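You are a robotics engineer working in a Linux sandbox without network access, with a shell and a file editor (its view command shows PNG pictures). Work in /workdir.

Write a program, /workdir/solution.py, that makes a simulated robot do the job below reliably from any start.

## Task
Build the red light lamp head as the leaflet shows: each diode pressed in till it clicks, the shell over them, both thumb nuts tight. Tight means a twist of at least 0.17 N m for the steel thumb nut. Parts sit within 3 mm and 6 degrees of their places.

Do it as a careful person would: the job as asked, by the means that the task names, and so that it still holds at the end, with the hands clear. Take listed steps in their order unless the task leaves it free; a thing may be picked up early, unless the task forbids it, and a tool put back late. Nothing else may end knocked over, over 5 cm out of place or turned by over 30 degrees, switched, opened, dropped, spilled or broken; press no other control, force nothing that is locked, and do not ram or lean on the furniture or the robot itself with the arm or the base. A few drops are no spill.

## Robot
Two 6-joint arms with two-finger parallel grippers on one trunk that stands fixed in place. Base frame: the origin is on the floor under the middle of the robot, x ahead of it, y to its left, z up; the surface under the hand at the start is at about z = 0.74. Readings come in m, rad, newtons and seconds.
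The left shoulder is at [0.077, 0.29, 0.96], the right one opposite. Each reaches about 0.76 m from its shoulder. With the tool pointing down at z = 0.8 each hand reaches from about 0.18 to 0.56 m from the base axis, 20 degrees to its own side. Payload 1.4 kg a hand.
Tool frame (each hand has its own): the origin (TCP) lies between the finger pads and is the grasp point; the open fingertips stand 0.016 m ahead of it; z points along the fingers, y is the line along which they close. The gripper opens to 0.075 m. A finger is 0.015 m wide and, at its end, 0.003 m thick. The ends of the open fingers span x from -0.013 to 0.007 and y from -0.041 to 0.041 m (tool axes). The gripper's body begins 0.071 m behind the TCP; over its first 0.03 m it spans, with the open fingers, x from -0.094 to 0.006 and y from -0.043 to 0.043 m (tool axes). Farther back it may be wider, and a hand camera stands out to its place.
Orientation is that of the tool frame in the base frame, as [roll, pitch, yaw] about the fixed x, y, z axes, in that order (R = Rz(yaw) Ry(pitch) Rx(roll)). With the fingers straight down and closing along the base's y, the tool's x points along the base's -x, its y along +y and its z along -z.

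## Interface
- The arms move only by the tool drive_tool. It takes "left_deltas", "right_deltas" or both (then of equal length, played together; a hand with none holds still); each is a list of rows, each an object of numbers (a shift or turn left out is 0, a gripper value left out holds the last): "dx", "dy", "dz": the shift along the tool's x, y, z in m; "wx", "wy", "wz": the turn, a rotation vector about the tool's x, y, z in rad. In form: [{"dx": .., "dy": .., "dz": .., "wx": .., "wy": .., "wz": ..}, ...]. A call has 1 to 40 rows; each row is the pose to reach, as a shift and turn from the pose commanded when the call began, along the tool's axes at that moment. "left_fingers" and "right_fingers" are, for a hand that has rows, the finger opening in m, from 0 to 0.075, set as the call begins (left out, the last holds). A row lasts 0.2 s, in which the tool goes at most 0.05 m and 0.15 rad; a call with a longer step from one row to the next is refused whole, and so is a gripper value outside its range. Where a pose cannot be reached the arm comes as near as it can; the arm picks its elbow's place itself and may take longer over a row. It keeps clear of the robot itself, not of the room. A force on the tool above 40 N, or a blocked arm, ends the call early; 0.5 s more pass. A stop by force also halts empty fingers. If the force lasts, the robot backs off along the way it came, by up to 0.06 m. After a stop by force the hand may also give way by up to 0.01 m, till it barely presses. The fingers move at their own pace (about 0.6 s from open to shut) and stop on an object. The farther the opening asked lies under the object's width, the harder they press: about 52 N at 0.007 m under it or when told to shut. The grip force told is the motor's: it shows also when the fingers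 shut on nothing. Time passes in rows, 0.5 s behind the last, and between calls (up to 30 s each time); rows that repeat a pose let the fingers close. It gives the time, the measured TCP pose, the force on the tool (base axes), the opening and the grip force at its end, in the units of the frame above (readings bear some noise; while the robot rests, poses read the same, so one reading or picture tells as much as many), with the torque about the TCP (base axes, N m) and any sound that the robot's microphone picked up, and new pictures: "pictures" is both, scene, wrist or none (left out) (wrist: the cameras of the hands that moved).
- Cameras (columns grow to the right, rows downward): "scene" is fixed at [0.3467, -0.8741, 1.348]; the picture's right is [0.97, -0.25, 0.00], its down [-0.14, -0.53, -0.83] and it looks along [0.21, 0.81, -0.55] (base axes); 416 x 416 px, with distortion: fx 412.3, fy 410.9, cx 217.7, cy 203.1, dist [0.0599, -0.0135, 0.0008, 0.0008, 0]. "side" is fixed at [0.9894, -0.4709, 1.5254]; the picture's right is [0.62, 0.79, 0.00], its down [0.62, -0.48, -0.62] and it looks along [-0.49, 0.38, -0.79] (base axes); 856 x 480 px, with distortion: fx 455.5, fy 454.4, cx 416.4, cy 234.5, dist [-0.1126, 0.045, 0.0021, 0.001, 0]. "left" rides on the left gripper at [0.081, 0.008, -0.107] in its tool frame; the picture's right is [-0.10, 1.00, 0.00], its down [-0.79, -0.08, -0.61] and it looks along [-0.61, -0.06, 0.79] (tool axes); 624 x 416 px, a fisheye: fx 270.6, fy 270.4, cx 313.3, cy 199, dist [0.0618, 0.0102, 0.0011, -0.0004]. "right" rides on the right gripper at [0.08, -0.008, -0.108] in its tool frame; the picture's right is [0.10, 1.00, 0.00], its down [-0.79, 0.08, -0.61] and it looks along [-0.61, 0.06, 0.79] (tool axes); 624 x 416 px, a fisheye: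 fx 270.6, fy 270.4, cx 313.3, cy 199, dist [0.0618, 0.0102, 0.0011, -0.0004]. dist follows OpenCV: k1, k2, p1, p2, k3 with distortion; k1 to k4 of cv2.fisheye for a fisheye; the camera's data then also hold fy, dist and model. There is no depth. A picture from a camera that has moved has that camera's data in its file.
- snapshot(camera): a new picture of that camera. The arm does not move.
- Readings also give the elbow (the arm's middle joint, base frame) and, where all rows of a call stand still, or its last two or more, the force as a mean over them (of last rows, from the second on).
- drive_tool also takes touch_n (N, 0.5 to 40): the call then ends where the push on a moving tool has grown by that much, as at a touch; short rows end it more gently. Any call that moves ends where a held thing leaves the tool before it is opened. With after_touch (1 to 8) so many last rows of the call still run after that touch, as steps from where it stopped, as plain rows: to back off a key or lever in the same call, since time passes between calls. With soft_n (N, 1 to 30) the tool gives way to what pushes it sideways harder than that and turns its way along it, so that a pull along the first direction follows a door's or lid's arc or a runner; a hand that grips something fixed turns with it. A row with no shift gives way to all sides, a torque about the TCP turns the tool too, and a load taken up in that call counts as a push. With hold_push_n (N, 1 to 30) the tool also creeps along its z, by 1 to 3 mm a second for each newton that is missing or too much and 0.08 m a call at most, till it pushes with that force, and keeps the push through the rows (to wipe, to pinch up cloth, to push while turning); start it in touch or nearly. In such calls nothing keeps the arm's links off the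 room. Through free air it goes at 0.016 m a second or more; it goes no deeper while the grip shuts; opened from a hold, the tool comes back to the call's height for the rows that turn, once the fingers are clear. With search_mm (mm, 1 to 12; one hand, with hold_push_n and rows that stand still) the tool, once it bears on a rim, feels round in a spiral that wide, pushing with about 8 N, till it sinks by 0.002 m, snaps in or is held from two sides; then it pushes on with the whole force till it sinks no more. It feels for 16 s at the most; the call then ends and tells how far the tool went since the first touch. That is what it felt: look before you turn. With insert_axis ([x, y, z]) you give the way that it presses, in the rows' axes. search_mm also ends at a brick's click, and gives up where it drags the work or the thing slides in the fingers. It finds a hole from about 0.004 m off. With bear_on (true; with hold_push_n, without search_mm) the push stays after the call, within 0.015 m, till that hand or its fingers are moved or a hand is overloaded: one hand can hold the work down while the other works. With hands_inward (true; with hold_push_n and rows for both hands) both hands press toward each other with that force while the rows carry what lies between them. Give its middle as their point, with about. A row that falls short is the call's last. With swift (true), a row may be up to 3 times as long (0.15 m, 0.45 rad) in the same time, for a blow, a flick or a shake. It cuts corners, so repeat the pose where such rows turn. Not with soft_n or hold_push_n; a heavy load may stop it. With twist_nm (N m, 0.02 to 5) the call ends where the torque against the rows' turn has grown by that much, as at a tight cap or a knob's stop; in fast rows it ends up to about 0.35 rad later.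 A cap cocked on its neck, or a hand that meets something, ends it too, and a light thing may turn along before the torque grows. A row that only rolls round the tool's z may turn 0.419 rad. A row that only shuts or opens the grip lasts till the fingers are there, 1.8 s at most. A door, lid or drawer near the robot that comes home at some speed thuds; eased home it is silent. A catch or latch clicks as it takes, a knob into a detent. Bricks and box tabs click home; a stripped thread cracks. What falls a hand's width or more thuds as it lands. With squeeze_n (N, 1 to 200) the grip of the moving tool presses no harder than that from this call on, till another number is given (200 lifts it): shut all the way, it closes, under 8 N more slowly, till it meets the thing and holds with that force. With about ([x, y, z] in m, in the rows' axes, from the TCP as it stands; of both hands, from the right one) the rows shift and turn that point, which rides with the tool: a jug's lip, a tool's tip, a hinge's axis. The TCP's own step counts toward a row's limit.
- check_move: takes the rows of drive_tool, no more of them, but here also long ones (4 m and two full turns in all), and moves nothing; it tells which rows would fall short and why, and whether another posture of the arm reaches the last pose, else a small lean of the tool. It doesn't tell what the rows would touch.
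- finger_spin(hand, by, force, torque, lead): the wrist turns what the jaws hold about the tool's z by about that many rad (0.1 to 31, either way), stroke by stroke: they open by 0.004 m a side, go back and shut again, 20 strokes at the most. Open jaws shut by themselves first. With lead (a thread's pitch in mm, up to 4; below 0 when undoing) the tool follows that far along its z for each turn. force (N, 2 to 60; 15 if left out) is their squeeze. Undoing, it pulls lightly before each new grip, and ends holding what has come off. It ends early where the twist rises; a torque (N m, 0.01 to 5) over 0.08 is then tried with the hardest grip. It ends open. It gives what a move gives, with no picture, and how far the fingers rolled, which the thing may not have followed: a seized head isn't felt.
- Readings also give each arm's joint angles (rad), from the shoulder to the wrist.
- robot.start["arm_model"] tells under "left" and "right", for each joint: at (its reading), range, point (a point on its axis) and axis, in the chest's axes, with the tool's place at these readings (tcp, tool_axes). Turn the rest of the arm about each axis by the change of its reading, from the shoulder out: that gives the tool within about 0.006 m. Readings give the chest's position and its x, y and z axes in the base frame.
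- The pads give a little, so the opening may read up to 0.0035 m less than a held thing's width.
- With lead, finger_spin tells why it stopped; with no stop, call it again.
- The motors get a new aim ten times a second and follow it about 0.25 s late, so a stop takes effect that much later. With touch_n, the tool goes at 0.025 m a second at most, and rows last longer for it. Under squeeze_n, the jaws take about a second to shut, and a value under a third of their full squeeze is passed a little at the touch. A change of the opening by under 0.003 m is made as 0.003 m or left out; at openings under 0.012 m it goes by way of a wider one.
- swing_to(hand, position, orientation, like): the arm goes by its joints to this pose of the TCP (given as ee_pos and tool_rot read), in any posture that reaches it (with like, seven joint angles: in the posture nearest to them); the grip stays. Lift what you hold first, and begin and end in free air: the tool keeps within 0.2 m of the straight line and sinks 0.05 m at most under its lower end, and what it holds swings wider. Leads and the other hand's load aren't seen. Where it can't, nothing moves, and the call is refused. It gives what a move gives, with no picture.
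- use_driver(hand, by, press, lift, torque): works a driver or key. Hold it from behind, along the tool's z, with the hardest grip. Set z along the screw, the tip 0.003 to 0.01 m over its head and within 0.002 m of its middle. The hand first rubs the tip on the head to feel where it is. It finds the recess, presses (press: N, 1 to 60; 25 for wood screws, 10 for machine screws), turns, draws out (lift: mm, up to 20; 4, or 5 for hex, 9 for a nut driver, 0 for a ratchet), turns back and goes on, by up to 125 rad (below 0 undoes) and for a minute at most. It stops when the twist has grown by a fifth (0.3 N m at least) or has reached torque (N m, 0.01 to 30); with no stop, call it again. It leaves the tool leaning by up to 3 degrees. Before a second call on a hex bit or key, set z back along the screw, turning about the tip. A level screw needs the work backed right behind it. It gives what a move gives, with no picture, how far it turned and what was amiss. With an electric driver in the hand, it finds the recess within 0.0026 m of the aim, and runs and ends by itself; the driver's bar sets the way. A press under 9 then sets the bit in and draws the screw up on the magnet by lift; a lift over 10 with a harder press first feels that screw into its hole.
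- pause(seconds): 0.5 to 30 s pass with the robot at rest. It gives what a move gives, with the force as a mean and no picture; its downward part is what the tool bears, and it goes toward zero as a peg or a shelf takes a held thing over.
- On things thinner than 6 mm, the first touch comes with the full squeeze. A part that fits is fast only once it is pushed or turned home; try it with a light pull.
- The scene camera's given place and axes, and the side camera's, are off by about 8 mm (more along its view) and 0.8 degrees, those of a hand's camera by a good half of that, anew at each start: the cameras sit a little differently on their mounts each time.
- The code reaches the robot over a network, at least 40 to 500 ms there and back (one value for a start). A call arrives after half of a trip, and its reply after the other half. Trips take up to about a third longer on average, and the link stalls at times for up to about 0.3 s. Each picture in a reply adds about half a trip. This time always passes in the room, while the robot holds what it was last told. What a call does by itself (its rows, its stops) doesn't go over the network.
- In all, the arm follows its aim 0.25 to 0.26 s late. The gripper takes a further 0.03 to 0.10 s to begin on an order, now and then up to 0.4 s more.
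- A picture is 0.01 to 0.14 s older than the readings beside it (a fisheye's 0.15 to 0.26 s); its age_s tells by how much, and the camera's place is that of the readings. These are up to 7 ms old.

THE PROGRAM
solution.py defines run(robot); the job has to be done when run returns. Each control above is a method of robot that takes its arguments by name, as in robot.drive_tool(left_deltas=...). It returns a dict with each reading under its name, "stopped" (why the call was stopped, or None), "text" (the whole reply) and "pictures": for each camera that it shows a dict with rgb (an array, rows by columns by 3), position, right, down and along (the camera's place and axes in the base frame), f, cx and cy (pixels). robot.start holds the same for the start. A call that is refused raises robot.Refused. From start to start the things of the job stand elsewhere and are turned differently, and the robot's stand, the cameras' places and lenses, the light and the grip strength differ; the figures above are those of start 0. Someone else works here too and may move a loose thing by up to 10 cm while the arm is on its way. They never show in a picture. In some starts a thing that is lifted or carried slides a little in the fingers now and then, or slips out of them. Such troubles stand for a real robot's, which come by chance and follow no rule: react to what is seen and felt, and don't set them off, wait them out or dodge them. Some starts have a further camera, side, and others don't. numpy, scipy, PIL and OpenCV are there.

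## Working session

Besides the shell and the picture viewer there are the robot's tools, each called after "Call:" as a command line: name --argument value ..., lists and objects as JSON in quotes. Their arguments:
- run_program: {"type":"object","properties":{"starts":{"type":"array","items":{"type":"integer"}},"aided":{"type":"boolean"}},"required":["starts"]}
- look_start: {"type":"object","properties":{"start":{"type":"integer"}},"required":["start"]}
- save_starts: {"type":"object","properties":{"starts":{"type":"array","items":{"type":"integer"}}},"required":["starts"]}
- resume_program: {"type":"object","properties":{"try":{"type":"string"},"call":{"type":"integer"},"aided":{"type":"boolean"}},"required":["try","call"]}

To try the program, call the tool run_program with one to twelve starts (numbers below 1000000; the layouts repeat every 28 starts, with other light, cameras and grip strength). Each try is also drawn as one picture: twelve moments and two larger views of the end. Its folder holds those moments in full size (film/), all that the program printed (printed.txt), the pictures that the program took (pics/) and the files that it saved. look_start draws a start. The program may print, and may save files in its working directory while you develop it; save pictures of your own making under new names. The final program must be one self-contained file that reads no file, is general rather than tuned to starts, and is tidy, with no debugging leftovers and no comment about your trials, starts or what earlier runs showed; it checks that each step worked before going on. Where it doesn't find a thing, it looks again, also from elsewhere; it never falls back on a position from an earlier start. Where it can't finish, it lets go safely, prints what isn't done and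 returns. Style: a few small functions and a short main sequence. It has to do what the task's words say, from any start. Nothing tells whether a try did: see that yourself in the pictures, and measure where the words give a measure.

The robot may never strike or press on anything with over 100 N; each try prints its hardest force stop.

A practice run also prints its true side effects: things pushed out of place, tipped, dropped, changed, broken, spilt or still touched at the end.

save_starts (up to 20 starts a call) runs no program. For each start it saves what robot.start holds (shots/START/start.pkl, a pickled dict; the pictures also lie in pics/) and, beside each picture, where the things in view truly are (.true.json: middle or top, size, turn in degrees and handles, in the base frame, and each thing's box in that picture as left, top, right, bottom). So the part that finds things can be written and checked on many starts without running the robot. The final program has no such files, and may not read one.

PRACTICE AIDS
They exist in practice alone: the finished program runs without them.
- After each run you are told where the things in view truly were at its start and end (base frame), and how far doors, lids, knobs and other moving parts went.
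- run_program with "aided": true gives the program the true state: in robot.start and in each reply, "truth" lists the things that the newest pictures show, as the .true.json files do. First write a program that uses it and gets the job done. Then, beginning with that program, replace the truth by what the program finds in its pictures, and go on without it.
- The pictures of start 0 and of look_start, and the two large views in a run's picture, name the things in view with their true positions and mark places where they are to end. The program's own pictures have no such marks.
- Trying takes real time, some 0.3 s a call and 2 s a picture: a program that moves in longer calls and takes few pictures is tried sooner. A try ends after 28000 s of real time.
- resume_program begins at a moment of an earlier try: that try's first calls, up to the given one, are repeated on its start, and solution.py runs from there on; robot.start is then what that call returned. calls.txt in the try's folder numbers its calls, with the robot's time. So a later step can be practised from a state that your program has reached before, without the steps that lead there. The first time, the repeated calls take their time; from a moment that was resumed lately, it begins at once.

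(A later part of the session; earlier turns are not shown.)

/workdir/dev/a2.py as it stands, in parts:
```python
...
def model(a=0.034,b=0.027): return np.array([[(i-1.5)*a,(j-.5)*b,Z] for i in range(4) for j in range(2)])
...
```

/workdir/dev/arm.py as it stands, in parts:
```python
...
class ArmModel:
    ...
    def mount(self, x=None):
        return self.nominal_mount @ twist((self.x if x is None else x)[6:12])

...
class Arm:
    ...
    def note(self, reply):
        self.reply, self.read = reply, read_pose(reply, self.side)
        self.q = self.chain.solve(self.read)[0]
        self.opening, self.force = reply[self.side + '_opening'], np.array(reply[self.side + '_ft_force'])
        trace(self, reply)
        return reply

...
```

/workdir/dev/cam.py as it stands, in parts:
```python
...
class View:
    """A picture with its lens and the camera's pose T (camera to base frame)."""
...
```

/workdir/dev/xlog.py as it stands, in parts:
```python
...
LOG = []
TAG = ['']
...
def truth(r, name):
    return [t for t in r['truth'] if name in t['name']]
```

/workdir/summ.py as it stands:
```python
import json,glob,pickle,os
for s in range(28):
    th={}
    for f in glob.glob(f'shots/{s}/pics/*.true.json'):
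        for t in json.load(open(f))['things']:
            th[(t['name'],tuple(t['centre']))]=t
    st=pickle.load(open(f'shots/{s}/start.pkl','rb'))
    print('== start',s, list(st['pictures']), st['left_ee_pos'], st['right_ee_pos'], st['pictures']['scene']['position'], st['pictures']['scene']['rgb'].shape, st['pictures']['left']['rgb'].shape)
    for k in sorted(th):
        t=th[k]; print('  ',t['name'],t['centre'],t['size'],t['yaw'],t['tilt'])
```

```bash
cd /workdir/dev && ls -la && cat geom.py cam.py sinkv.py
```

```text
total 7272
drwxr-xr-x 2 agent agent    4096 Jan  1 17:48 .
drwxr-xr-x 9 agent agent    4096 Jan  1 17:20 ..
-rw-r--r-- 1 agent agent     729 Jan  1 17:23 a1.py
-rw-r--r-- 1 agent agent    3867 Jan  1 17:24 a2.py
-rw-r--r-- 1 agent agent    1180 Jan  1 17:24 a3.py
-rw-r--r-- 1 agent agent    1417 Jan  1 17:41 a4.py
-rw-r--r-- 1 agent agent    1919 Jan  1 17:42 a5.py
-rw-r--r-- 1 agent agent    2225 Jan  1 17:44 a6.py
-rw-r--r-- 1 agent agent    2933 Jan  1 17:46 a7.py
-rw-r--r-- 1 agent agent    8749 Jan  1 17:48 arm.py
-rw-r--r-- 1 agent agent  256529 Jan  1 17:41 cal.pkl
-rw-r--r-- 1 agent agent    2926 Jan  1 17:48 calib.py
-rw-r--r-- 1 agent agent    2429 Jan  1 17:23 cam.py
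-rw-r--r-- 1 agent agent    4081 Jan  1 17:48 geom.py
-rw-r--r-- 1 agent agent    2002 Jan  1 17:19 kin.py
-rwxr-xr-x 1 agent agent     143 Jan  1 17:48 mk.sh
-rw-r--r-- 1 agent agent     746 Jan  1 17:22 mont.py
-rw-r--r-- 1 agent agent 7073819 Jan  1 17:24 obs1.pkl
-rw-r--r-- 1 agent agent     824 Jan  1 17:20 reach.py
-rw-r--r-- 1 agent agent    6172 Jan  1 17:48 sinkv.py
-rw-r--r-- 1 agent agent    1791 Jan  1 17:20 x1.py
-rw-r--r-- 1 agent agent    1458 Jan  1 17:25 x2.py
-rw-r--r-- 1 agent agent     930 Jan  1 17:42 x3.py
-rw-r--r-- 1 agent agent    1477 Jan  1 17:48 x4.py
-rw-r--r-- 1 agent agent    2521 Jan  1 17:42 xbase.py
-rw-r--r-- 1 agent agent     659 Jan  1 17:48 xlog.py
import numpy as np
import cv2
from scipy.spatial.transform import Rotation
from scipy.optimize import least_squares

UP = np.array([0., 0., 1.])
rad = np.radians


def unit(v):
    v = np.asarray(v, float)
    return v / np.linalg.norm(v, axis=-1, keepdims=True)


def rot(v):
    return cv2.Rodrigues(np.asarray(v, float))[0]


def rotvec(R):
    return Rotation.from_matrix(R).as_rotvec()


def pose(p=(0, 0, 0), R=None):
    T = np.eye(4)
    T[:3, 3] = p
    if R is not None:
        T[:3, :3] = R
    return T


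def inv(T):
    return pose(-T[:3, :3].T @ T[:3, 3], T[:3, :3].T)


def apply(T, P):
    return np.asarray(P) @ T[:3, :3].T + T[:3, 3]


def shifted(T, v):
    return pose(T[:3, 3] + v, T[:3, :3])


def facing(heading, tilt=0.):
    """Tool axes with the camera behind the fingers along the heading; a tilt swings the fingers ahead."""
    return rot([0, 0, heading]) @ rot([0, -tilt, 0]) @ np.diag([-1., 1, -1])


class Chain:
    """Forward and inverse kinematics of one arm."""
    UPPER, FORE, WRIST, REACH_OUT = 0.264, np.array([0.245, 0.06]), 0.074, 0.02
    TOOL = np.array([0.044, 0, 0.1662])
    FLIP = np.diag([-1., 1, -1])

    def __init__(self, start, side):
        model = start['arm_model'][side]
        self.sign = 1 if side == 'left' else -1
        self.range = np.delete(np.array(model['range']), 2, 0)
        self.base = np.array(start['chest position']) + np.array(model['point'][0]) * [1, 1, 0]

    def frames(self, q):
        """Points on the joints' axes, the axes, and the tool's pose."""
        s = self.sign
        R1 = rot([0, 0, -s * q[0]])
        shoulder = self.base + R1[:, 0] * self.REACH_OUT
        elbow = shoulder + R1 @ [np.sin(q[1]), 0, np.cos(q[1])] * self.UPPER
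        wrist = elbow + R1 @ rot([0, q[1] + q[2] - np.pi / 2, 0]) @ [self.FORE[0], 0, self.FORE[1]]
        R4 = R1 @ rot([0, q[1] + q[2] + q[3] - np.pi, 0])
        hub = wrist - R4[:, 2] * self.WRIST
        R6 = R4 @ rot([s * (q[4] - np.pi / 2), 0, 0]) @ rot([0, 0, s * q[5]]) @ self.FLIP
        points = np.array([self.base, shoulder, elbow, wrist, hub, hub])
        axes = np.array([-s * UP, R1[:, 1], R1[:, 1], R1[:, 1], s * R4[:, 0], -s * R6[:, 2]])
        return points, axes, pose(hub + R6 @ self.TOOL, R6)

    def fk(self, q):
        return self.frames(q)[2]

    def solve(self, T):
        """Joint angles for poses (..., 4, 4), and how far the elbow stays from straight (negative: out of reach)."""
        s, R = self.sign, T[..., :3, :3]
        hub = T[..., :3, 3] - R @ self.TOOL - self.base
        yaw = np.arctan2(hub[..., 1], hub[..., 0])
        c, n = np.cos(yaw)[..., None], np.sin(yaw)[..., None]
        M = R @ self.FLIP
        M0, M1, M2 = c * M[..., 0, :] + n * M[..., 1, :], c * M[..., 1, :] - n * M[..., 0, :], M[..., 2, :]
        pitch = np.arctan2(M0[..., 2], M2[..., 2])
        swing, roll = -np.arcsin(np.clip(M1[..., 2], -1, 1)), np.arctan2(M1[..., 0], M1[..., 1])
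        x = np.hypot(hub[..., 0], hub[..., 1]) - self.REACH_OUT + self.WRIST * np.sin(pitch)
        z = hub[..., 2] + self.WRIST * np.cos(pitch)
        fore = np.hypot(*self.FORE)
        cos = (x * x + z * z - self.UPPER ** 2 - fore ** 2) / (2 * self.UPPER * fore)
        bend = np.arccos(np.clip(cos, -1, 1))
        q2 = np.arctan2(x, z) - np.arctan2(fore * np.sin(bend), self.UPPER + fore * np.cos(bend))
        q3 = bend + np.arctan2(self.FORE[1], self.FORE[0])
        q = np.stack([-s * yaw, q2, q3, pitch + np.pi - q2 - q3, np.pi / 2 + s * swing, s * roll], -1)
        return q, np.where(cos < 1, bend - 0.2, 1 - cos - 0.2)


def gauss_newton(miss, x, steps=5, h=1e-5, soft=None):
    """Least squares from x; misses beyond soft count less. Gives the solution, the misses and their slopes."""
    x = np.array(x, float)
    for _ in range(steps):
        r = miss(x)
        J = np.stack([(miss(x + h * e) - r) / h for e in np.eye(len(x))], -1)
        w = np.ones_like(r) if soft is None else 1 / np.sqrt(1 + (r / soft) ** 2)
        J *= w[:, None]
        x -= np.linalg.lstsq(J, r * w, rcond=None)[0]
    return x, miss(x), J
from geom import *


class View:
    """A picture with its lens and the camera's pose T (camera to base frame)."""

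    def __init__(self, pic, T=None):
        self.rgb = np.asarray(pic['rgb'])
        self.f, self.c = np.array([pic['f'], pic['fy']]), np.array([pic['cx'], pic['cy']])
        self.dist, self.fisheye = np.asarray(pic['dist'], float), pic['model'] == 'fisheye'
        axes = np.array([pic['right'], pic['down'], pic['along']]).T
        self.T = pose(pic['position'], Rotation.from_matrix(axes).as_matrix()) if T is None else T

    def lens(self, P):
        """Pixels of points given in the camera's frame."""
        k = self.dist
        if self.fisheye:
            r = np.hypot(P[..., 0], P[..., 1]) + 1e-12
            t = np.arctan2(r, P[..., 2])
            s = t * t
            xy = P[..., :2] * (t * (1 + s * (k[0] + s * (k[1] + s * (k[2] + s * k[3])))) / r)[..., None]
        else:
            x, y = np.moveaxis(np.clip(P[..., :2] / np.maximum(P[..., 2:], 1e-3), -1.5, 1.5), -1, 0)
            s = x * x + y * y
            g = 1 + s * (k[0] + s * (k[1] + s * k[4]))
            xy = np.stack([x * g + 2 * k[2] * x * y + k[3] * (s + 2 * x * x), y * g + k[2] * (s + 2 * y * y) + 2 * k[3] * x * y], -1)
        return xy * self.f + self.c

    def pixels(self, P):
        return self.lens(apply(inv(self.T), P))

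    def local_rays(self, uv):
        xy = (np.asarray(uv, float) - self.c) / self.f
        k = self.dist
        rd = np.linalg.norm(xy, axis=-1, keepdims=True) + 1e-12
        r = rd.copy()
        for _ in range(8):
            s = r * r
            r = rd / (1 + s * (k[0] + s * (k[1] + (s * (k[2] + s * k[3]) if self.fisheye else 0))))
        t = r if self.fisheye else np.arctan(r)
        return np.concatenate([xy / rd * np.sin(t), np.cos(t)], -1)

    def rays(self, uv):
        return self.local_rays(uv) @ self.T[:3, :3].T

    def on_plane(self, uv, z):
        d = self.rays(uv)
        return self.T[:3, 3] + d * ((z - self.T[2, 3]) / d[..., 2:])

    def sample(self, uv, image=None):
        """Values of the picture at these pixels."""
        uv = np.asarray(uv, np.float32)
        image = self.rgb.astype(np.float32) if image is None else image
        flat = uv.reshape(-1, uv.shape[-2], 2)
        out = cv2.remap(image, flat[..., 0], flat[..., 1], cv2.INTER_LINEAR, borderMode=cv2.BORDER_CONSTANT)
        return out.reshape(uv.shape[:-1] + image.shape[2:])
from cam import *

TABLE = 0.74
BOARD_TOP, BOARD_THICK, BOARD_HALF = 0.025, 0.008, np.array([0.095, 0.028])
SOCKETS = np.array([[(i - 1.5) * 0.033, (j - 0.5) * 0.027, BOARD_TOP] for i in range(4) for j in range(2)])


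def twist(x):
    return pose(x[:3], rot(x[3:6]))


def untwist(T):
    return np.r_[T[:3, 3], rotvec(T[:3, :3])]


def top_view(view, frame, z, half, step):
    """The picture redrawn as a map of the plane at height z of a frame."""
    x, y = (np.arange(-round(h / step), round(h / step) + 1) * step for h in half)
    X, Y = np.meshgrid(x, y)
    P = apply(frame, np.stack([X, Y, np.full_like(X, z)], -1))
    return view.sample(view.pixels(P)), P


def ring_score(image, step):
    x = np.arange(-round(0.011 / step), round(0.011 / step) + 1) * step
    r = np.hypot(*np.meshgrid(x, x))
    band = lambda mid: np.exp(-((r - mid) / 0.001) ** 2) / np.exp(-((r - mid) / 0.001) ** 2).sum()
    return cv2.filter2D(image[..., 0] - image[..., 2], -1, band(0.007) - 0.6 * band(0.0098) - 0.4 * band(0.0043))


def greenness(rgb):
    return (rgb[..., 1] - rgb[..., 0]) / (rgb[..., 1] + rgb[..., 0] + 20)


def match_sink(view, S):
    """Slides and turns the board's pattern over the picture; gives the best place near S."""
    step, best = 0.001, (-np.inf, S)
    image, _ = top_view(view, S, BOARD_TOP, (0.135, 0.075), step)
    seen = image.sum(-1) > 0
    green = np.where(seen, np.clip((greenness(image) + 0.06) * 12, -1, 1), 0).astype(np.float32)
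    rings = np.clip(cv2.dilate(ring_score(image, step), np.ones((3, 3))) / 40, 0, 1).astype(np.float32)
    X, Y = np.meshgrid(np.arange(-105, 106) * step, np.arange(-45, 46) * step)
    for turn in rad(np.arange(-8, 9, 2)):
        R = rot([0, 0, turn])
        u, v = X * R[0, 0] + Y * R[1, 0], X * R[0, 1] + Y * R[1, 1]
        board = ((abs(u) < BOARD_HALF[0]) & (abs(v) < BOARD_HALF[1])).astype(np.float32)
        score = cv2.matchTemplate(green, board / board.sum(), cv2.TM_CCORR)
        for x, y, _ in np.round(SOCKETS @ R.T / step).astype(int):
            score += rings[45 + y:106 + y, 105 + x:166 + x] / 12
        y, x = np.unravel_index(score.argmax(), score.shape)
        if score[y, x] > best[0]:
            best = score[y, x], S @ pose([(x - 30) * step, (y - 30) * step, 0], R)
    return best[1]


def peak(values):
    """Index of the largest value along the last axis, refined between samples."""
    k = np.clip(values.argmax(-1), 1, values.shape[-1] - 2)
    a, b, c = (np.take_along_axis(values, (k + d)[..., None], -1)[..., 0] for d in (-1, 0, 1))
    return k + np.clip(0.5 * (a - c) / np.minimum(a - 2 * b + c, -1e-9), -1, 1), b


def sink_marks(view, S, empty, span):
    """Model points of rings and board edges, the pixels where they show, and the pixel directions they fix."""
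    step = 0.0005
    image, P = top_view(view, S, BOARD_TOP, (0.07, 0.035), step)
    score, n = ring_score(image, step), round(span / step)
    marks = []
    for c in SOCKETS[empty]:
        x0, y0 = np.round((c[:2] + [0.07, 0.035]) / step).astype(int)
        patch = score[y0 - n:y0 + n + 1, x0 - n:x0 + n + 1]
        y, x = np.unravel_index(patch.argmax(), patch.shape)
        if not (0 < x < 2 * n and 0 < y < 2 * n):
            continue
        at = np.array([(x0 - n + peak(patch[y])[0]) * step - 0.07, (y0 - n + peak(patch[:, x])[0]) * step - 0.035, BOARD_TOP])
        a = np.linspace(0, 2 * np.pi, 24, endpoint=False)
        around = np.stack([np.cos(a), np.sin(a), 0 * a], -1)
        rgb = view.sample(view.pixels(apply(S, at + np.array([0.007, 0.0098])[:, None, None] * around)))
        gold = rgb[..., 0] - rgb[..., 2]
        lead = gold[0] - gold[1]
        if np.median(lead) > 15 and lead.min() > 0.35 * np.median(lead):
            marks += [(c, view.pixels(apply(S, at)), d, 0.15) for d in np.eye(2)]
    eye, offsets = apply(inv(S), view.T[:3, 3]), np.arange(-span - 0.002, span + 0.00201, 0.00025)
    for axis, sign in ((0, 1), (0, -1), (1, 1), (1, -1)):
        out, along = sign * np.eye(3)[axis], np.eye(3)[1 - axis]
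        beyond = sign * eye[axis] - BOARD_HALF[axis]
        if abs(beyond) < 0.01:
            continue
        base = out * BOARD_HALF[axis] + UP * (BOARD_TOP - BOARD_THICK * (beyond > 0))
        points = base + np.linspace(-0.92, 0.92, (8, 24)[axis])[:, None] * along * BOARD_HALF[1 - axis]
        uv, tangent = view.pixels(apply(S, points)), view.pixels(apply(S, points + along * 0.001))
        normal = unit(tangent - uv) @ [[0, 1], [-1, 0]]
        normal *= np.sign(np.sum(normal * (view.pixels(apply(S, points + out * 0.001)) - uv), -1))[:, None]
        scale = view.f[0] / np.linalg.norm(points - eye, axis=1)
        lines = uv[:, None] + (scale[:, None] * offsets)[..., None] * normal[:, None]
        rgb = view.sample(lines)
        slope = cv2.GaussianBlur(rgb[..., 0], (0, 1), 1.5)
        slope = slope[:, 2:] - slope[:, :-2]
        k, _ = peak(slope[:, 6:-6])
        for i, at in enumerate(k + 7):
            inner, outer = rgb[i, int(at) - 6], rgb[i, min(int(at) + 7, len(offsets) - 1)]
            if greenness(inner) > -0.03 and greenness(inner) - greenness(outer) > 0.1 and outer[0] - inner[0] > 20 and inner.sum() > 20:
                marks.append((points[i], uv[i] + normal[i] * scale[i] * (offsets[0] + at * 0.00025), normal[i], 0.6))
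    return [np.array(m) for m in zip(*marks)]


def track_sink(view, S, empty=slice(None), slack=(0.01, 0.03)):
    """The sink's pose as this picture shows it, with the weight (root information) of that finding, or None."""
    prior = np.repeat(1 / np.array(slack), 3)
    S = match_sink(view, S)
    x = np.zeros(6)
    for span in (0.004, 0.002, 0.0015):
        marks = sink_marks(view, S @ twist(x), empty, span)
        if not marks or len(marks[0]) < 12:
            return None
        P, uv, normal, sigma = marks
        miss = lambda x: np.r_[np.sum((view.pixels(apply(S @ twist(x), P)) - uv) * normal, -1) / sigma, x * prior]
        x, left, J = gauss_newton(miss, x, 5, soft=2)
    good = abs(left[:-6]) < 3
    if good.sum() < 12 or good.mean() < 0.7:
        return None
    J = J[:-6]
    return S @ twist(x), np.linalg.cholesky(J.T @ J + 1e-3 * np.eye(6)).T
```

```bash
cd /workdir/dev && cat arm.py calib.py xlog.py x4.py mk.sh mont.py
```

```text
from sinkv import *

TIP_Z, TIP_X = 0.016, (-0.0047, 0.0065)
OPEN = 0.075


def read_pose(reply, side):
    return pose(reply[side + '_ee_pos'], Rotation.from_euler('xyz', reply[side + '_tool_rot']).as_matrix())


def finger_outline(opening):
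    """Points on the outline of the fingertips as their own camera sees it, with the outline's direction and side."""
    corners = np.array([[6.5, 7, -8], [6.5, 2.7, 16], [6.5, 0, 16], [-4.7, 0, 16], [-22.9, 0.3, -4]]) / 1000 + [0, opening / 2, 0]
    rows = [((a + t * (b - a)) * [1, s, 1], unit(b - a) * [1, s, 1], s) for s in (-1, 1)
            for a, b, n in zip(corners, corners[1:], (8, 2, 5, 6)) for t in np.linspace(0.2, 0.8, n)]
    return [np.array(column) for column in zip(*rows)]


def find_fingers(views, mount, opening):
    """Points of the fingers' outline, the pixels where they show, and the outline's normals there."""
    view, grey = views[0], np.percentile([v.rgb.mean(-1) for v in views], 70, axis=0).astype(np.float32)
    P, along, side = finger_outline(opening)

    def outline(shift):
        Q = apply(inv(mount @ pose(shift)), P)
        uv = view.lens(Q)
        return uv, unit(view.lens(Q + 1e-4 * along @ mount[:3, :3]) - uv) @ [[0, 1], [-1, 0]] * side[:, None]

    slides, best = np.stack(np.meshgrid(np.arange(-26, 27), np.arange(-26, 27)), -1).reshape(-1, 1, 2), (-np.inf, None)
    for depth in np.arange(-0.015, 0.0151, 0.003):
        uv, normal = outline([0, 0, depth])
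        score = (view.sample(uv + slides + 1.5 * normal, grey) - view.sample(uv + slides - 1.2 * normal, grey)).sum(1)
        best = max(best, (score.max(), [*(-slides[score.argmax(), 0] * 0.148 / view.f), depth]))
    shift, offsets = best[1], np.arange(-3, 3.1, 0.25)
    for _ in range(3):
        uv, normal = outline(shift)
        lines = cv2.GaussianBlur(view.sample(uv[:, None] + offsets[:, None] * normal[:, None], grey), (0, 1), 2)
        found = uv + normal * (offsets[0] + 0.25 * (peak(lines[:, 2:] - lines[:, :-2])[0] + 1))[:, None]
        shift = gauss_newton(lambda x: np.sum((outline(x)[0] - found) * normal, 1), shift, 3, soft=0.4)[0]
    return P, found, normal


class ArmModel:
    """Where the fingers and the camera truly are for given joint readings."""
    MASSES = np.array([1.47, 0.98, 0.47, 0.4, 0.7])
    GUESS = np.r_[np.zeros(12), 0.0005, 0.002, 0.007, 0.012]
    SPREAD = np.r_[[0.03] * 6, [0.004] * 3, [0.006] * 3, 0.0007, 0.0015, 0.003, 0.008]

    def __init__(self, start, side):
        self.chain, self.x, self.lens = Chain(start, side), self.GUESS.copy(), View(start['pictures'][side])
        self.nominal_mount = inv(read_pose(start, side)) @ self.lens.T
        self.fingers, self.sightings = None, []

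    def load(self, q):
        """The torque of the arm's weight at joints 2 to 5."""
        P, A, T = self.chain.frames(q)
        centres = np.r_[(P[1:4] + P[2:5]) / 2, P[4:5], apply(T, [[-0.035, 0, -0.09]])]
        return np.array([9.81 * self.MASSES[j - 1:] @ (centres[j - 1:] - P[j]) @ np.cross(A[j], UP) for j in range(1, 5)])

    def bend(self, load, x):
        return x[:6] + np.r_[0, x[12:16] * load, 0]

    def tool(self, q):
        return self.chain.fk(q + self.bend(self.load(q), self.x))

    def mount(self, x=None):
        return self.nominal_mount @ twist((self.x if x is None else x)[6:12])

    def joints(self, T):
        """The joint readings at which the tool truly is at T."""
        q = self.chain.solve(T)[0]
        return q - self.bend(self.load(q), self.x)

    def room(self, T):
        """How far poses (..., 4, 4) stay from the joints' limits; negative where they are out of reach."""
        q, stretch = self.chain.solve(T)
        q = q - self.x[:6]
        return np.minimum(stretch, np.minimum(q - self.chain.range[:, 0], self.chain.range[:, 1] - q).min(-1))

    def note_sink(self, q, seen, weight, place):
        """Keeps the sink's pose in the camera's frame, as seen at joint readings q, for the calibration."""
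        axes = self.chain.frames(q)
        camera = axes[2] @ self.nominal_mount @ seen
        play = np.vstack([camera[:3, :3].T @ np.cross(axes[1], camera[:3, 3] - axes[0]).T, camera[:3, :3].T @ axes[1].T])
        spread = np.linalg.inv(weight.T @ weight) * 4 + play @ play.T * 0.0012 ** 2 + np.diag([0.0003] * 3 + [0.001] * 3) ** 2
        self.sightings.append((q, self.load(q), inv(seen), np.linalg.inv(np.linalg.cholesky(spread)), place))

    def misses(self, x, places):
        mount = self.mount(x)
        rows = [W @ untwist(unseen @ inv(self.chain.fk(q + self.bend(load, x)) @ mount) @ places[k]) for q, load, unseen, W, k in self.sightings]
        if self.fingers:
            P, uv, normal = self.fingers
            rows.append(np.sum((self.lens.lens(apply(inv(mount), P)) - uv) * normal, 1) / 0.4)
        return np.concatenate(rows + [(x - self.GUESS) / self.SPREAD])


def on_table(x):
    return pose([x[0], x[1], TABLE], rot([0, 0, x[2]]))


def table_place(T):
    return np.array([T[0, 3], T[1, 3], np.arctan2(T[1, 0], T[0, 0])])


def calibrate(models, places):
    """Fits the arms' errors and the places where the sink stood to all sightings of it."""
    n = len(ArmModel.GUESS)
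    first = np.ravel([table_place(S) for S in places])

    def misses(x):
        now = [on_table(p) for p in x[n * len(models):].reshape(-1, 3)]
        return np.concatenate([m.misses(x[n * k:n * k + n], now) for k, m in enumerate(models)] + [x[n * len(models):] - first])

    x, left, _ = gauss_newton(misses, np.concatenate([m.x for m in models] + [first]), 3, soft=3)
    for k, m in enumerate(models):
        m.x = x[n * k:n * k + n]
    return [on_table(p) for p in x[n * len(models):].reshape(-1, 3)]


class Arm:
    """One arm, moved and read in true poses."""

    def __init__(self, robot, side):
        self.robot, self.side, self.model = robot, side, ArmModel(robot.start, side)
        self.chain = self.model.chain
        self.note(robot.start)
        self.aim = self.read

    def note(self, reply):
        self.reply, self.read = reply, read_pose(reply, self.side)
        self.q = self.chain.solve(self.read)[0]
        self.opening, self.force = reply[self.side + '_opening'], np.array(reply[self.side + '_ft_force'])
        trace(self, reply)
        return reply

    @property
    def T(self):
        return self.model.tool(self.q)

    def drive(self, aims, fingers=None, **options):
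        """Sends poses in the motors' own terms."""
        for k in range(0, len(aims), 40):
            rows = [dict(zip(('dx', 'dy', 'dz', 'wx', 'wy', 'wz'), untwist(inv(self.aim) @ T).tolist())) for T in aims[k:k + 40]]
            options[self.side + '_deltas'] = rows
            if fingers is not None:
                options[self.side + '_fingers'] = float(np.clip(fingers, 0, OPEN))
            self.aim = aims[k:k + 40][-1]
            reply = self.note(self.robot.drive_tool(**options))
            if reply['stopped'] or 'hold_push_n' in options or 'soft_n' in options:
                self.aim = self.read
                break
        return reply

    def route(self, goal, straight, pace):
        """Aims from the present one to a goal, by a straight line or by the joints."""
        q0, q1, step = self.chain.solve(self.aim)[0], self.chain.solve(goal)[0], untwist(inv(self.aim) @ goal)
        at = (lambda s: self.aim @ twist(step * s)) if straight else (lambda s: self.chain.fk(q0 + (q1 - q0) * s))
        probes = [at(s) for s in np.linspace(0, 1, 9)]
        steps = np.array([untwist(inv(a) @ b) for a, b in zip(probes, probes[1:])])
        n = int(8 * max(np.linalg.norm(steps[:, :3], axis=1).max() / pace, np.linalg.norm(steps[:, 3:], axis=1).max() / 0.125)) + 1
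        return [at(k / n) for k in range(1, n)] + [goal]

    def move(self, T, straight=True, pace=0.03, **options):
        goal = self.chain.fk(self.model.joints(T))
        return self.drive(self.route(goal, straight, pace) + [goal], **options)

    def settle(self, T, within=0.0005, tries=5):
        """Works off what the joints' friction leaves of the way to T."""
        goal = self.model.joints(T)
        for _ in range(tries):
            if np.linalg.norm(self.T[:3, 3] - T[:3, 3]) < within:
                break
            aim = self.chain.solve(self.aim)[0] + np.clip(goal - self.q, -0.02, 0.02) * 0.8
            self.drive([self.chain.fk(aim)] * 2)

    def grip(self, opening, **options):
        return self.drive([self.aim] * 3, opening, **options)

    def look(self):
        reply = self.note(self.robot.snapshot(camera=self.side))
        view = View(reply['pictures'][self.side], self.T @ self.model.mount())
        view.tool, view.opening, view.q = self.T, self.opening, self.q
        return view


def trace(arm, reply):
    pass
from arm import *


def park(arm):
    arm.move(pose([0.2, 0.42 * arm.chain.sign, 0.95], facing(0)), straight=False, pace=0.04)


def calibration_poses(arm, S, count):
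    """Poses as unlike as may be from which the hand's camera sees the sink, well above the table."""
    rng, found = np.random.default_rng(0), []
    turns = Rotation.from_euler('zyx', rng.uniform(-1, 1, (6000, 3)) * [0.01, 0.9, 0.25]).as_matrix()
    T = np.tile(np.eye(4), (6000, 1, 1))
    T[:, :3, :3] = Rotation.from_rotvec(rng.uniform(-2.6, 2.6, (6000, 1)) * UP).as_matrix() @ turns @ Chain.FLIP
    T[:, :3, 3] = S[:3, 3] + rng.uniform([-0.22, -0.16, 0.095], [0.06, 0.16, 0.17], (6000, 3))
    for P in T[arm.model.room(T) > 0.1]:
        hand = apply(P, [[0.1, 0, -0.11], [-0.1, 0, -0.07], [0, 0, 0]])
        seen = apply(inv(P @ arm.model.nominal_mount), apply(S, SOCKETS))
        uv = arm.model.lens.lens(seen)
        if hand[:, 2].min() > TABLE + 0.09 and hand[:, 0].max() < 0.6 and np.linalg.norm(seen, axis=1).max() < 0.32 \
                and (abs(uv - [312, 95]) < [170, 70]).all() and unit(P[:3, 3] - S[:3, 3] + P[:3, :3] @ [0.08, 0, -0.11])[2] > 0.45:
            found.append(arm.chain.solve(P)[0])
    found, chosen = np.array(found), [arm.q]
    for _ in range(count):
        chosen.append(found[np.linalg.norm((found[:, None] - chosen) * [2, 2, 1.5, 1, 1, 0.6], axis=2).min(1).argmax()])
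    return [arm.chain.fk(q) for q in sorted(chosen[1:], key=lambda q: q[5])]


def travel(arm, T, floor=TABLE + 0.085, **options):
    """Goes by the joints, over a raised pose where the direct way would dip."""
    q0, q1 = arm.q, arm.model.joints(T)
    for lift in (0, 0.15, 0.3, 0.5):
        way = [q0 + (q1 - q0) * s - np.array([0, lift, 0, 0, 0, 0]) * np.sin(np.pi * s) for s in np.linspace(0, 1, 13)]
        lows = [apply(arm.chain.fk(q), [[0.1, 0, -0.11], [-0.1, 0, -0.07], [0, 0, 0.016]])[:, 2].min() for q in way]
        if min(lows) >= min(floor, lows[0], lows[-1]) - 0.002:
            break
    aim, aims = arm.aim, []
    for q in way[3::3]:
        aims += arm.route(arm.chain.fk(q), False, 0.04)
        arm.aim = aims[-1]
    arm.aim = aim
    return arm.drive(aims + aims[-1:], **options)


def calibrate_arms(arms, S):
    views = []
    for arm, other in (arms, arms[::-1]):
        park(other)
        own = []
        for T in calibration_poses(arm, S, 8):
            travel(arm, T)
            view = arm.look()
            own.append(view)
            found = track_sink(view, S)
            if found:
                arm.model.note_sink(arm.q, inv(view.T) @ found[0], found[1], 0)
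        arm.model.fingers = find_fingers(own, arm.model.nominal_mount, arm.opening)
        views += [(arm, v) for v in own]
    S, = calibrate([arm.model for arm in arms], [S])
    for arm, view in views:
        view.tool = arm.model.tool(view.q)
        view.T = view.tool @ arm.model.mount()
    return S, [v for _, v in views]
import pickle, time
np.set_printoptions(precision=4, suppress=True, linewidth=200)
LOG = []
TAG = ['']

def say(*a):
    print(*a, file=open('notes.txt', 'a'))

def trace(arm, r):
    d = dict(r); d.update(side=arm.side, tag=TAG[0], aim=getattr(arm, 'aim', None), x=arm.model.x.copy(), T=arm.T)
    LOG.append(d)
    extra = [l for l in r['text'].split('\n') if not l.startswith(('left', 'right', 'chest', 'clock'))]
    if r['stopped'] or extra: say('   [%d t=%.1f]' % (len(LOG), r['clock']), r['stopped'], extra)

def dump(**kw):
    pickle.dump((LOG, kw), open('log.pkl', 'wb'))

def truth(r, name):
    return [t for t in r['truth'] if name in t['name']]
def run(robot):
    L, R = Arm(robot, 'left'), Arm(robot, 'right')
    t = truth(robot.start, 'sink')[0]
    S0 = on_table([*t['centre'][:2], rad(t['yaw'])])
    TAG[0] = 'cal'; t0 = time.time()
    S, views = calibrate_arms((R, L), S0)
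    print('sink err', (table_place(S) - table_place(S0)) * [1e3, 1e3, 57.3], len(L.model.sightings), len(R.model.sightings), 'rms', L.model.misses(L.model.x, [S]).std().round(2), R.model.misses(R.model.x, [S]).std().round(2), time.time() - t0)
    tray = truth(LOG[-1], 'diode tray') or truth(robot.start, 'diode tray')
    c = np.array(tray[0]['centre'])
    TAG[0] = 'survey'
    for d, h, t in [((-0.13, -0.02, .085), 0, -10), ((-0.13, 0.08, .085), -30, -10), ((-0.1, 0.06, 0.08), -100, -20), ((-0.1, 0.0, 0.08), 70, -20), ((-0.02, 0.06, 0.08), -100, -10), ((0.0, -0.03, 0.08), -20, 15), ((0.0, 0.06, 0.08), 0, 15), ((0.05, 0.03, 0.08), -10, 25), ((-0.04, 0.0, 0.08), 70, 0), ((-0.02, -0.02, 0.08), -120, -15)]:
        T = pose(c + d, facing(rad(h), rad(t)))
        for k in range(30):
            if L.model.room(T) > 0.05: break
            T = shifted(T, -0.01 * unit((T[:3, 3] - L.chain.base) * [1, 1, 0]))
        if L.model.room(T) < 0.05: continue
        travel(L, T)
        e = [np.linalg.norm(L.T[:3, 3] - T[:3, 3])]
        for k in range(4):
            L.settle(T, 0.0002, 1); e.append(np.linalg.norm(L.T[:3, 3] - T[:3, 3]))
        say(k, np.array(e) * 1e3)
        L.look()
    dump(S=S, models=(L.model.x, R.model.x))
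#!/bin/bash
cd /workdir/dev; cat "$@" | grep -v '^from [a-z_]* import \*' > ../solution.py; python3 -m py_compile ../solution.py && echo built
import sys,cv2,numpy as np
# mont.py out cols scale crop(x0,y0,x1,y1|all) files...
out,cols,sc,crop=sys.argv[1],int(sys.argv[2]),float(sys.argv[3]),sys.argv[4]
ims=[]
for f in sys.argv[5:]:
    im=cv2.imread(f)
    if crop!='all':
        x0,y0,x1,y1=map(int,crop.split(',')); im=im[y0:y1,x0:x1]
    im=cv2.resize(im,None,fx=sc,fy=sc,interpolation=cv2.INTER_CUBIC if sc>1 else cv2.INTER_AREA)
    cv2.putText(im,f.split('/')[-1][:-4],(3,14),0,0.45,(255,255,0),1)
    ims.append(im)
H=max(i.shape[0] for i in ims);W=max(i.shape[1] for i in ims)
ims=[cv2.copyMakeBorder(i,0,H-i.shape[0],0,W-i.shape[1],0) for i in ims]
while len(ims)%cols: ims.append(ims[0]*0)
cv2.imwrite(out,np.vstack([np.hstack(ims[i:i+cols]) for i in range(0,len(ims),cols)]))
```

View /workdir/start0/pics/000_scene.png

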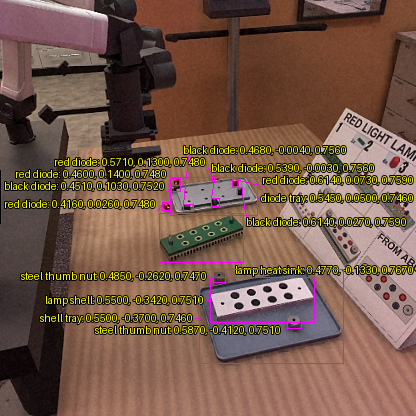

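View /workdir/start0/pics/000_side.png

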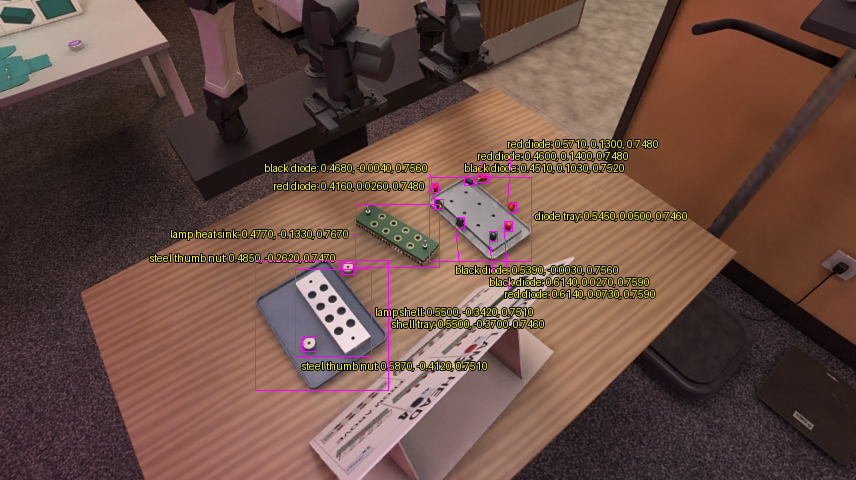

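```bash
cd /workdir && ls; ls runs; ls runs/007*; cat runs/007_start0/calls.txt | head; python3 summ.py | head -60; nproc; free -g
```

```text
__pycache__
dev
pics
runs
shots
solution.py
start0
summ.py
v
003_start10
004_start0
005_start19
005_start2
005_start3
005_start7
006_start2
007_start0
007_start1
007_start16
runs/007_start0:
calls.txt
film
film.png
pics
printed.txt
solution.py

runs/007_start1:
calls.txt
film
film.png
pics
printed.txt
solution.py

runs/007_start16:
calls.txt
film
film.png
pics
printed.txt
solution.py
1 3.1 s drive_tool
2 8.2 s drive_tool
3 8.4 s snapshot
== start 0 ['scene', 'right', 'left', 'side'] [0.3128, 0.1172, 0.9669] [0.3025, -0.1419, 0.9667] [ 0.3467 -0.8741  1.348 ] (416, 416, 3) (416, 624, 3)
   black diode [0.451, 0.103, 0.752] [0.016, 0.016, 0.025] -85.0 90
   black diode [0.468, -0.004, 0.756] [0.016, 0.016, 0.025] -147.0 91
   black diode [0.539, -0.003, 0.756] [0.016, 0.016, 0.025] 38.0 35
   black diode [0.614, 0.027, 0.759] [0.016, 0.016, 0.025] -90.0 0
   diode tray [0.545, 0.05, 0.746] [0.13, 0.22, 0.013] -90.0 0
   lamp heat sink [0.477, -0.133, 0.767] [0.19, 0.056, 0.054] 15.0 0
   lamp shell [0.55, -0.342, 0.751] [0.19, 0.056, 0.014] 0.0 0
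   red diode [0.416, 0.026, 0.748] [0.016, 0.016, 0.025] -159.0 90
   red diode [0.46, 0.14, 0.748] [0.016, 0.016, 0.025] 74.0 90
   red diode [0.571, 0.13, 0.748] [0.016, 0.016, 0.025] -66.0 90
   red diode [0.614, 0.073, 0.759] [0.016, 0.016, 0.025] -90.0 0
   shell tray [0.55, -0.37, 0.746] [0.17, 0.23, 0.012] -90.0 0
   steel thumb nut [0.485, -0.262, 0.747] [0.025, 0.024, 0.014] -152.0 0
   steel thumb nut [0.587, -0.412, 0.751] [0.025, 0.024, 0.014] 17.0 0
== start 1 ['scene', 'right', 'left', 'side'] [0.316, 0.1098, 0.967] [0.3083, -0.1248, 0.9888] [ 0.1202 -0.9261  1.7121] (416, 416, 3) (416, 624, 3)
   black diode [0.509, 0.105, 0.755] [0.016, 0.016, 0.025] -121.0 38
   black diode [0.526, -0.004, 0.752] [0.016, 0.016, 0.025] -88.0 90
   black diode [0.569, 0.103, 0.756] [0.016, 0.016, 0.025] -39.0 35
   black diode [0.614, 0.027, 0.759] [0.016, 0.016, 0.025] -90.0 0
   diode tray [0.545, 0.05, 0.746] [0.13, 0.22, 0.013] -90.0 0
   lamp heat sink [0.516, -0.133, 0.767] [0.19, 0.056, 0.054] -31.0 0
   lamp shell [0.547, -0.343, 0.751] [0.19, 0.056, 0.014] 1.0 0
   red diode [0.448, 0.102, 0.755] [0.016, 0.016, 0.025] 128.0 89
   red diode [0.473, -0.003, 0.756] [0.016, 0.016, 0.025] 177.0 34
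   red diode [0.569, -0.002, 0.756] [0.016, 0.016, 0.025] -95.0 28
   red diode [0.614, 0.073, 0.759] [0.016, 0.016, 0.025] -90.0 0
   shell tray [0.548, -0.371, 0.746] [0.17, 0.23, 0.012] -89.0 0
   steel thumb nut [0.508, -0.417, 0.751] [0.025, 0.024, 0.014] -89.0 0
   steel thumb nut [0.588, -0.416, 0.751] [0.025, 0.024, 0.014] -89.0 0
== start 2 ['scene', 'right', 'left', 'side'] [0.2938, 0.1585, 1.0144] [0.3234, -0.087, 0.9667] [ 0.8169 -0.478   1.4663] (416, 416, 3) (416, 624, 3)
   black diode [0.395, 0.14, 0.756] [0.016, 0.016, 0.025] -48.0 28
   black diode [0.396, 0.19, 0.756] [0.016, 0.016, 0.025] -83.0 25
   black diode [0.44, 0.097, 0.752] [0.016, 0.016, 0.025] -92.0 90
   black diode [0.564, 0.127, 0.759] [0.016, 0.016, 0.025] -90.0 0
   diode tray [0.495, 0.15, 0.746] [0.13, 0.22, 0.013] -90.0 0
   lamp heat sink [0.468, -0.046, 0.767] [0.19, 0.056, 0.054] 172.0 0
   lamp shell [0.5, -0.242, 0.751] [0.19, 0.056, 0.014] 0.0 0
   red diode [0.498, 0.203, 0.756] [0.016, 0.016, 0.025] -118.0 35
   red diode [0.501, 0.097, 0.756] [0.016, 0.016, 0.025] -147.0 31
   red diode [0.552, 0.24, 0.748] [0.016, 0.016, 0.025] -170.0 90
   red diode [0.564, 0.173, 0.759] [0.016, 0.016, 0.025] -90.0 0
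   shell tray [0.5, -0.27, 0.746] [0.17, 0.23, 0.012] -90.0 0
   steel thumb nut [0.534, -0.15, 0.747] [0.025, 0.024, 0.014] 61.0 0
   steel thumb nut [0.54, -0.316, 0.751] [0.025, 0.024, 0.014] -90.0 0
== start 3 ['scene', 'right', 'left', 'side'] [0.3027, 0.2548, 0.9666] [0.2628, -0.0749, 0.9904] [ 0.1498 -0.9538  1.5787] (416, 416, 3) (416, 624, 3)
   black diode [0.307, 0.113, 0.748] [0.016, 0.016, 0.025] -126.0 90
   black diode [0.362, 0.208, 0.748] [0.016, 0.016, 0.025] 178.0 90
   black diode [0.533, 0.23, 0.748] [0.016, 0.016, 0.025] -72.0 90
   black diode [0.564, 0.127, 0.759] [0.016, 0.016, 0.025] -90.0 0
   diode tray [0.495, 0.15, 0.746] [0.13, 0.22, 0.013] -90.0 0
   lamp heat sink [0.465, -0.046, 0.767] [0.19, 0.056, 0.054] -134.0 0
   lamp shell [0.494, -0.232, 0.751] [0.19, 0.056, 0.014] 6.0 0
   red diode [0.396, 0.17, 0.756] [0.016, 0.016, 0.025] 48.0 25
   red diode [0.462, 0.095, 0.755] [0.016, 0.016, 0.025] -68.0 37
   red diode [0.518, 0.127, 0.759] [0.016, 0.016, 0.025] -90.0 0
   red diode [0.564, 0.173, 0.759] [0.016, 0.016, 0.025] -90.0 0
   shell tray [0.497, -0.26, 0.746] [0.17, 0.23, 0.012] -84.0 0
   steel thumb nut [0.415, -0.303, 0.751] [0.025, 0.024, 0.014] 164.0 0
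   steel thumb nut [0.568, -0.282, 0.751] [0.025, 0.024, 0.014] -164.0 0
2
               total        used        free      shared  buff/cache   available
Mem:               3           0           3           0           0           3
Swap:              0           0           0Traceback (most recent call last):
  File "/workdir/summ.py", line 8, in <module>
    print('== start',s, list(st['pictures']), st['left_ee_pos'], st['right_ee_pos'], st['pictures']['scene']['position'], st['pictures']['scene']['rgb'].shape, st['pictures']['left']['rgb'].shape)
    ~~~~~^^^^^^^^^^^^^^^^^^^^^^^^^^^^^^^^^^^^^^^^^^^^^^^^^^^^^^^^^^^^^^^^^^^^^^^^^^^^^^^^^^^^^^^^^^^^^^^^^^^^^^^^^^^^^^^^^^^^^^^^^^^^^^^^^^^^^^^^^^^^^^^^^^^^^^^^^^^^^^^^^^^^^^^^^^^^^^^^^^^^^^^^^^^
BrokenPipeError: [Errno 32] Broken pipe
```

```bash
cd /workdir/dev && python3 - <<'E'
s=open('arm.py').read()
s=s.replace("""        reply = self.note(self.robot.snapshot(camera=self.side))
        view = View(reply['pictures'][self.side], self.T @ self.model.mount())
        view.tool, view.opening, view.q = self.T, self.opening, self.q
        return view
""","""        reply = self.robot.snapshot(camera=self.side)
        view = View(reply['pictures'][self.side], self.T @ self.model.mount())
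        view.tool, view.opening, view.q, view.side = self.T, self.opening, self.q, self.side
        trace_view(view, reply)
        return view
""")
s=s.replace("""

def trace(arm, reply):
    pass
""","")
open('arm.py','w').write(s)
s=open('xlog.py').read()
s=s.replace("def dump(","""VIEWS = []
TRUTH = {}

def trace_view(view, r):
    view.truth, view.tag, view.n = r.get('truth'), TAG[0], len(VIEWS)
    VIEWS.append(view)

def dump(""").replace("pickle.dump((LOG, kw)","pickle.dump((LOG, [v.__dict__ for v in VIEWS], kw)")
open('xlog.py','w').write(s)
s=open('x4.py').read()
s=s.replace("truth(LOG[-1], 'diode tray') or ","")
open('x4.py','w').write(s)
E
./mk.sh geom.py cam.py sinkv.py arm.py calib.py xlog.py x4.py
```

```text
built
```

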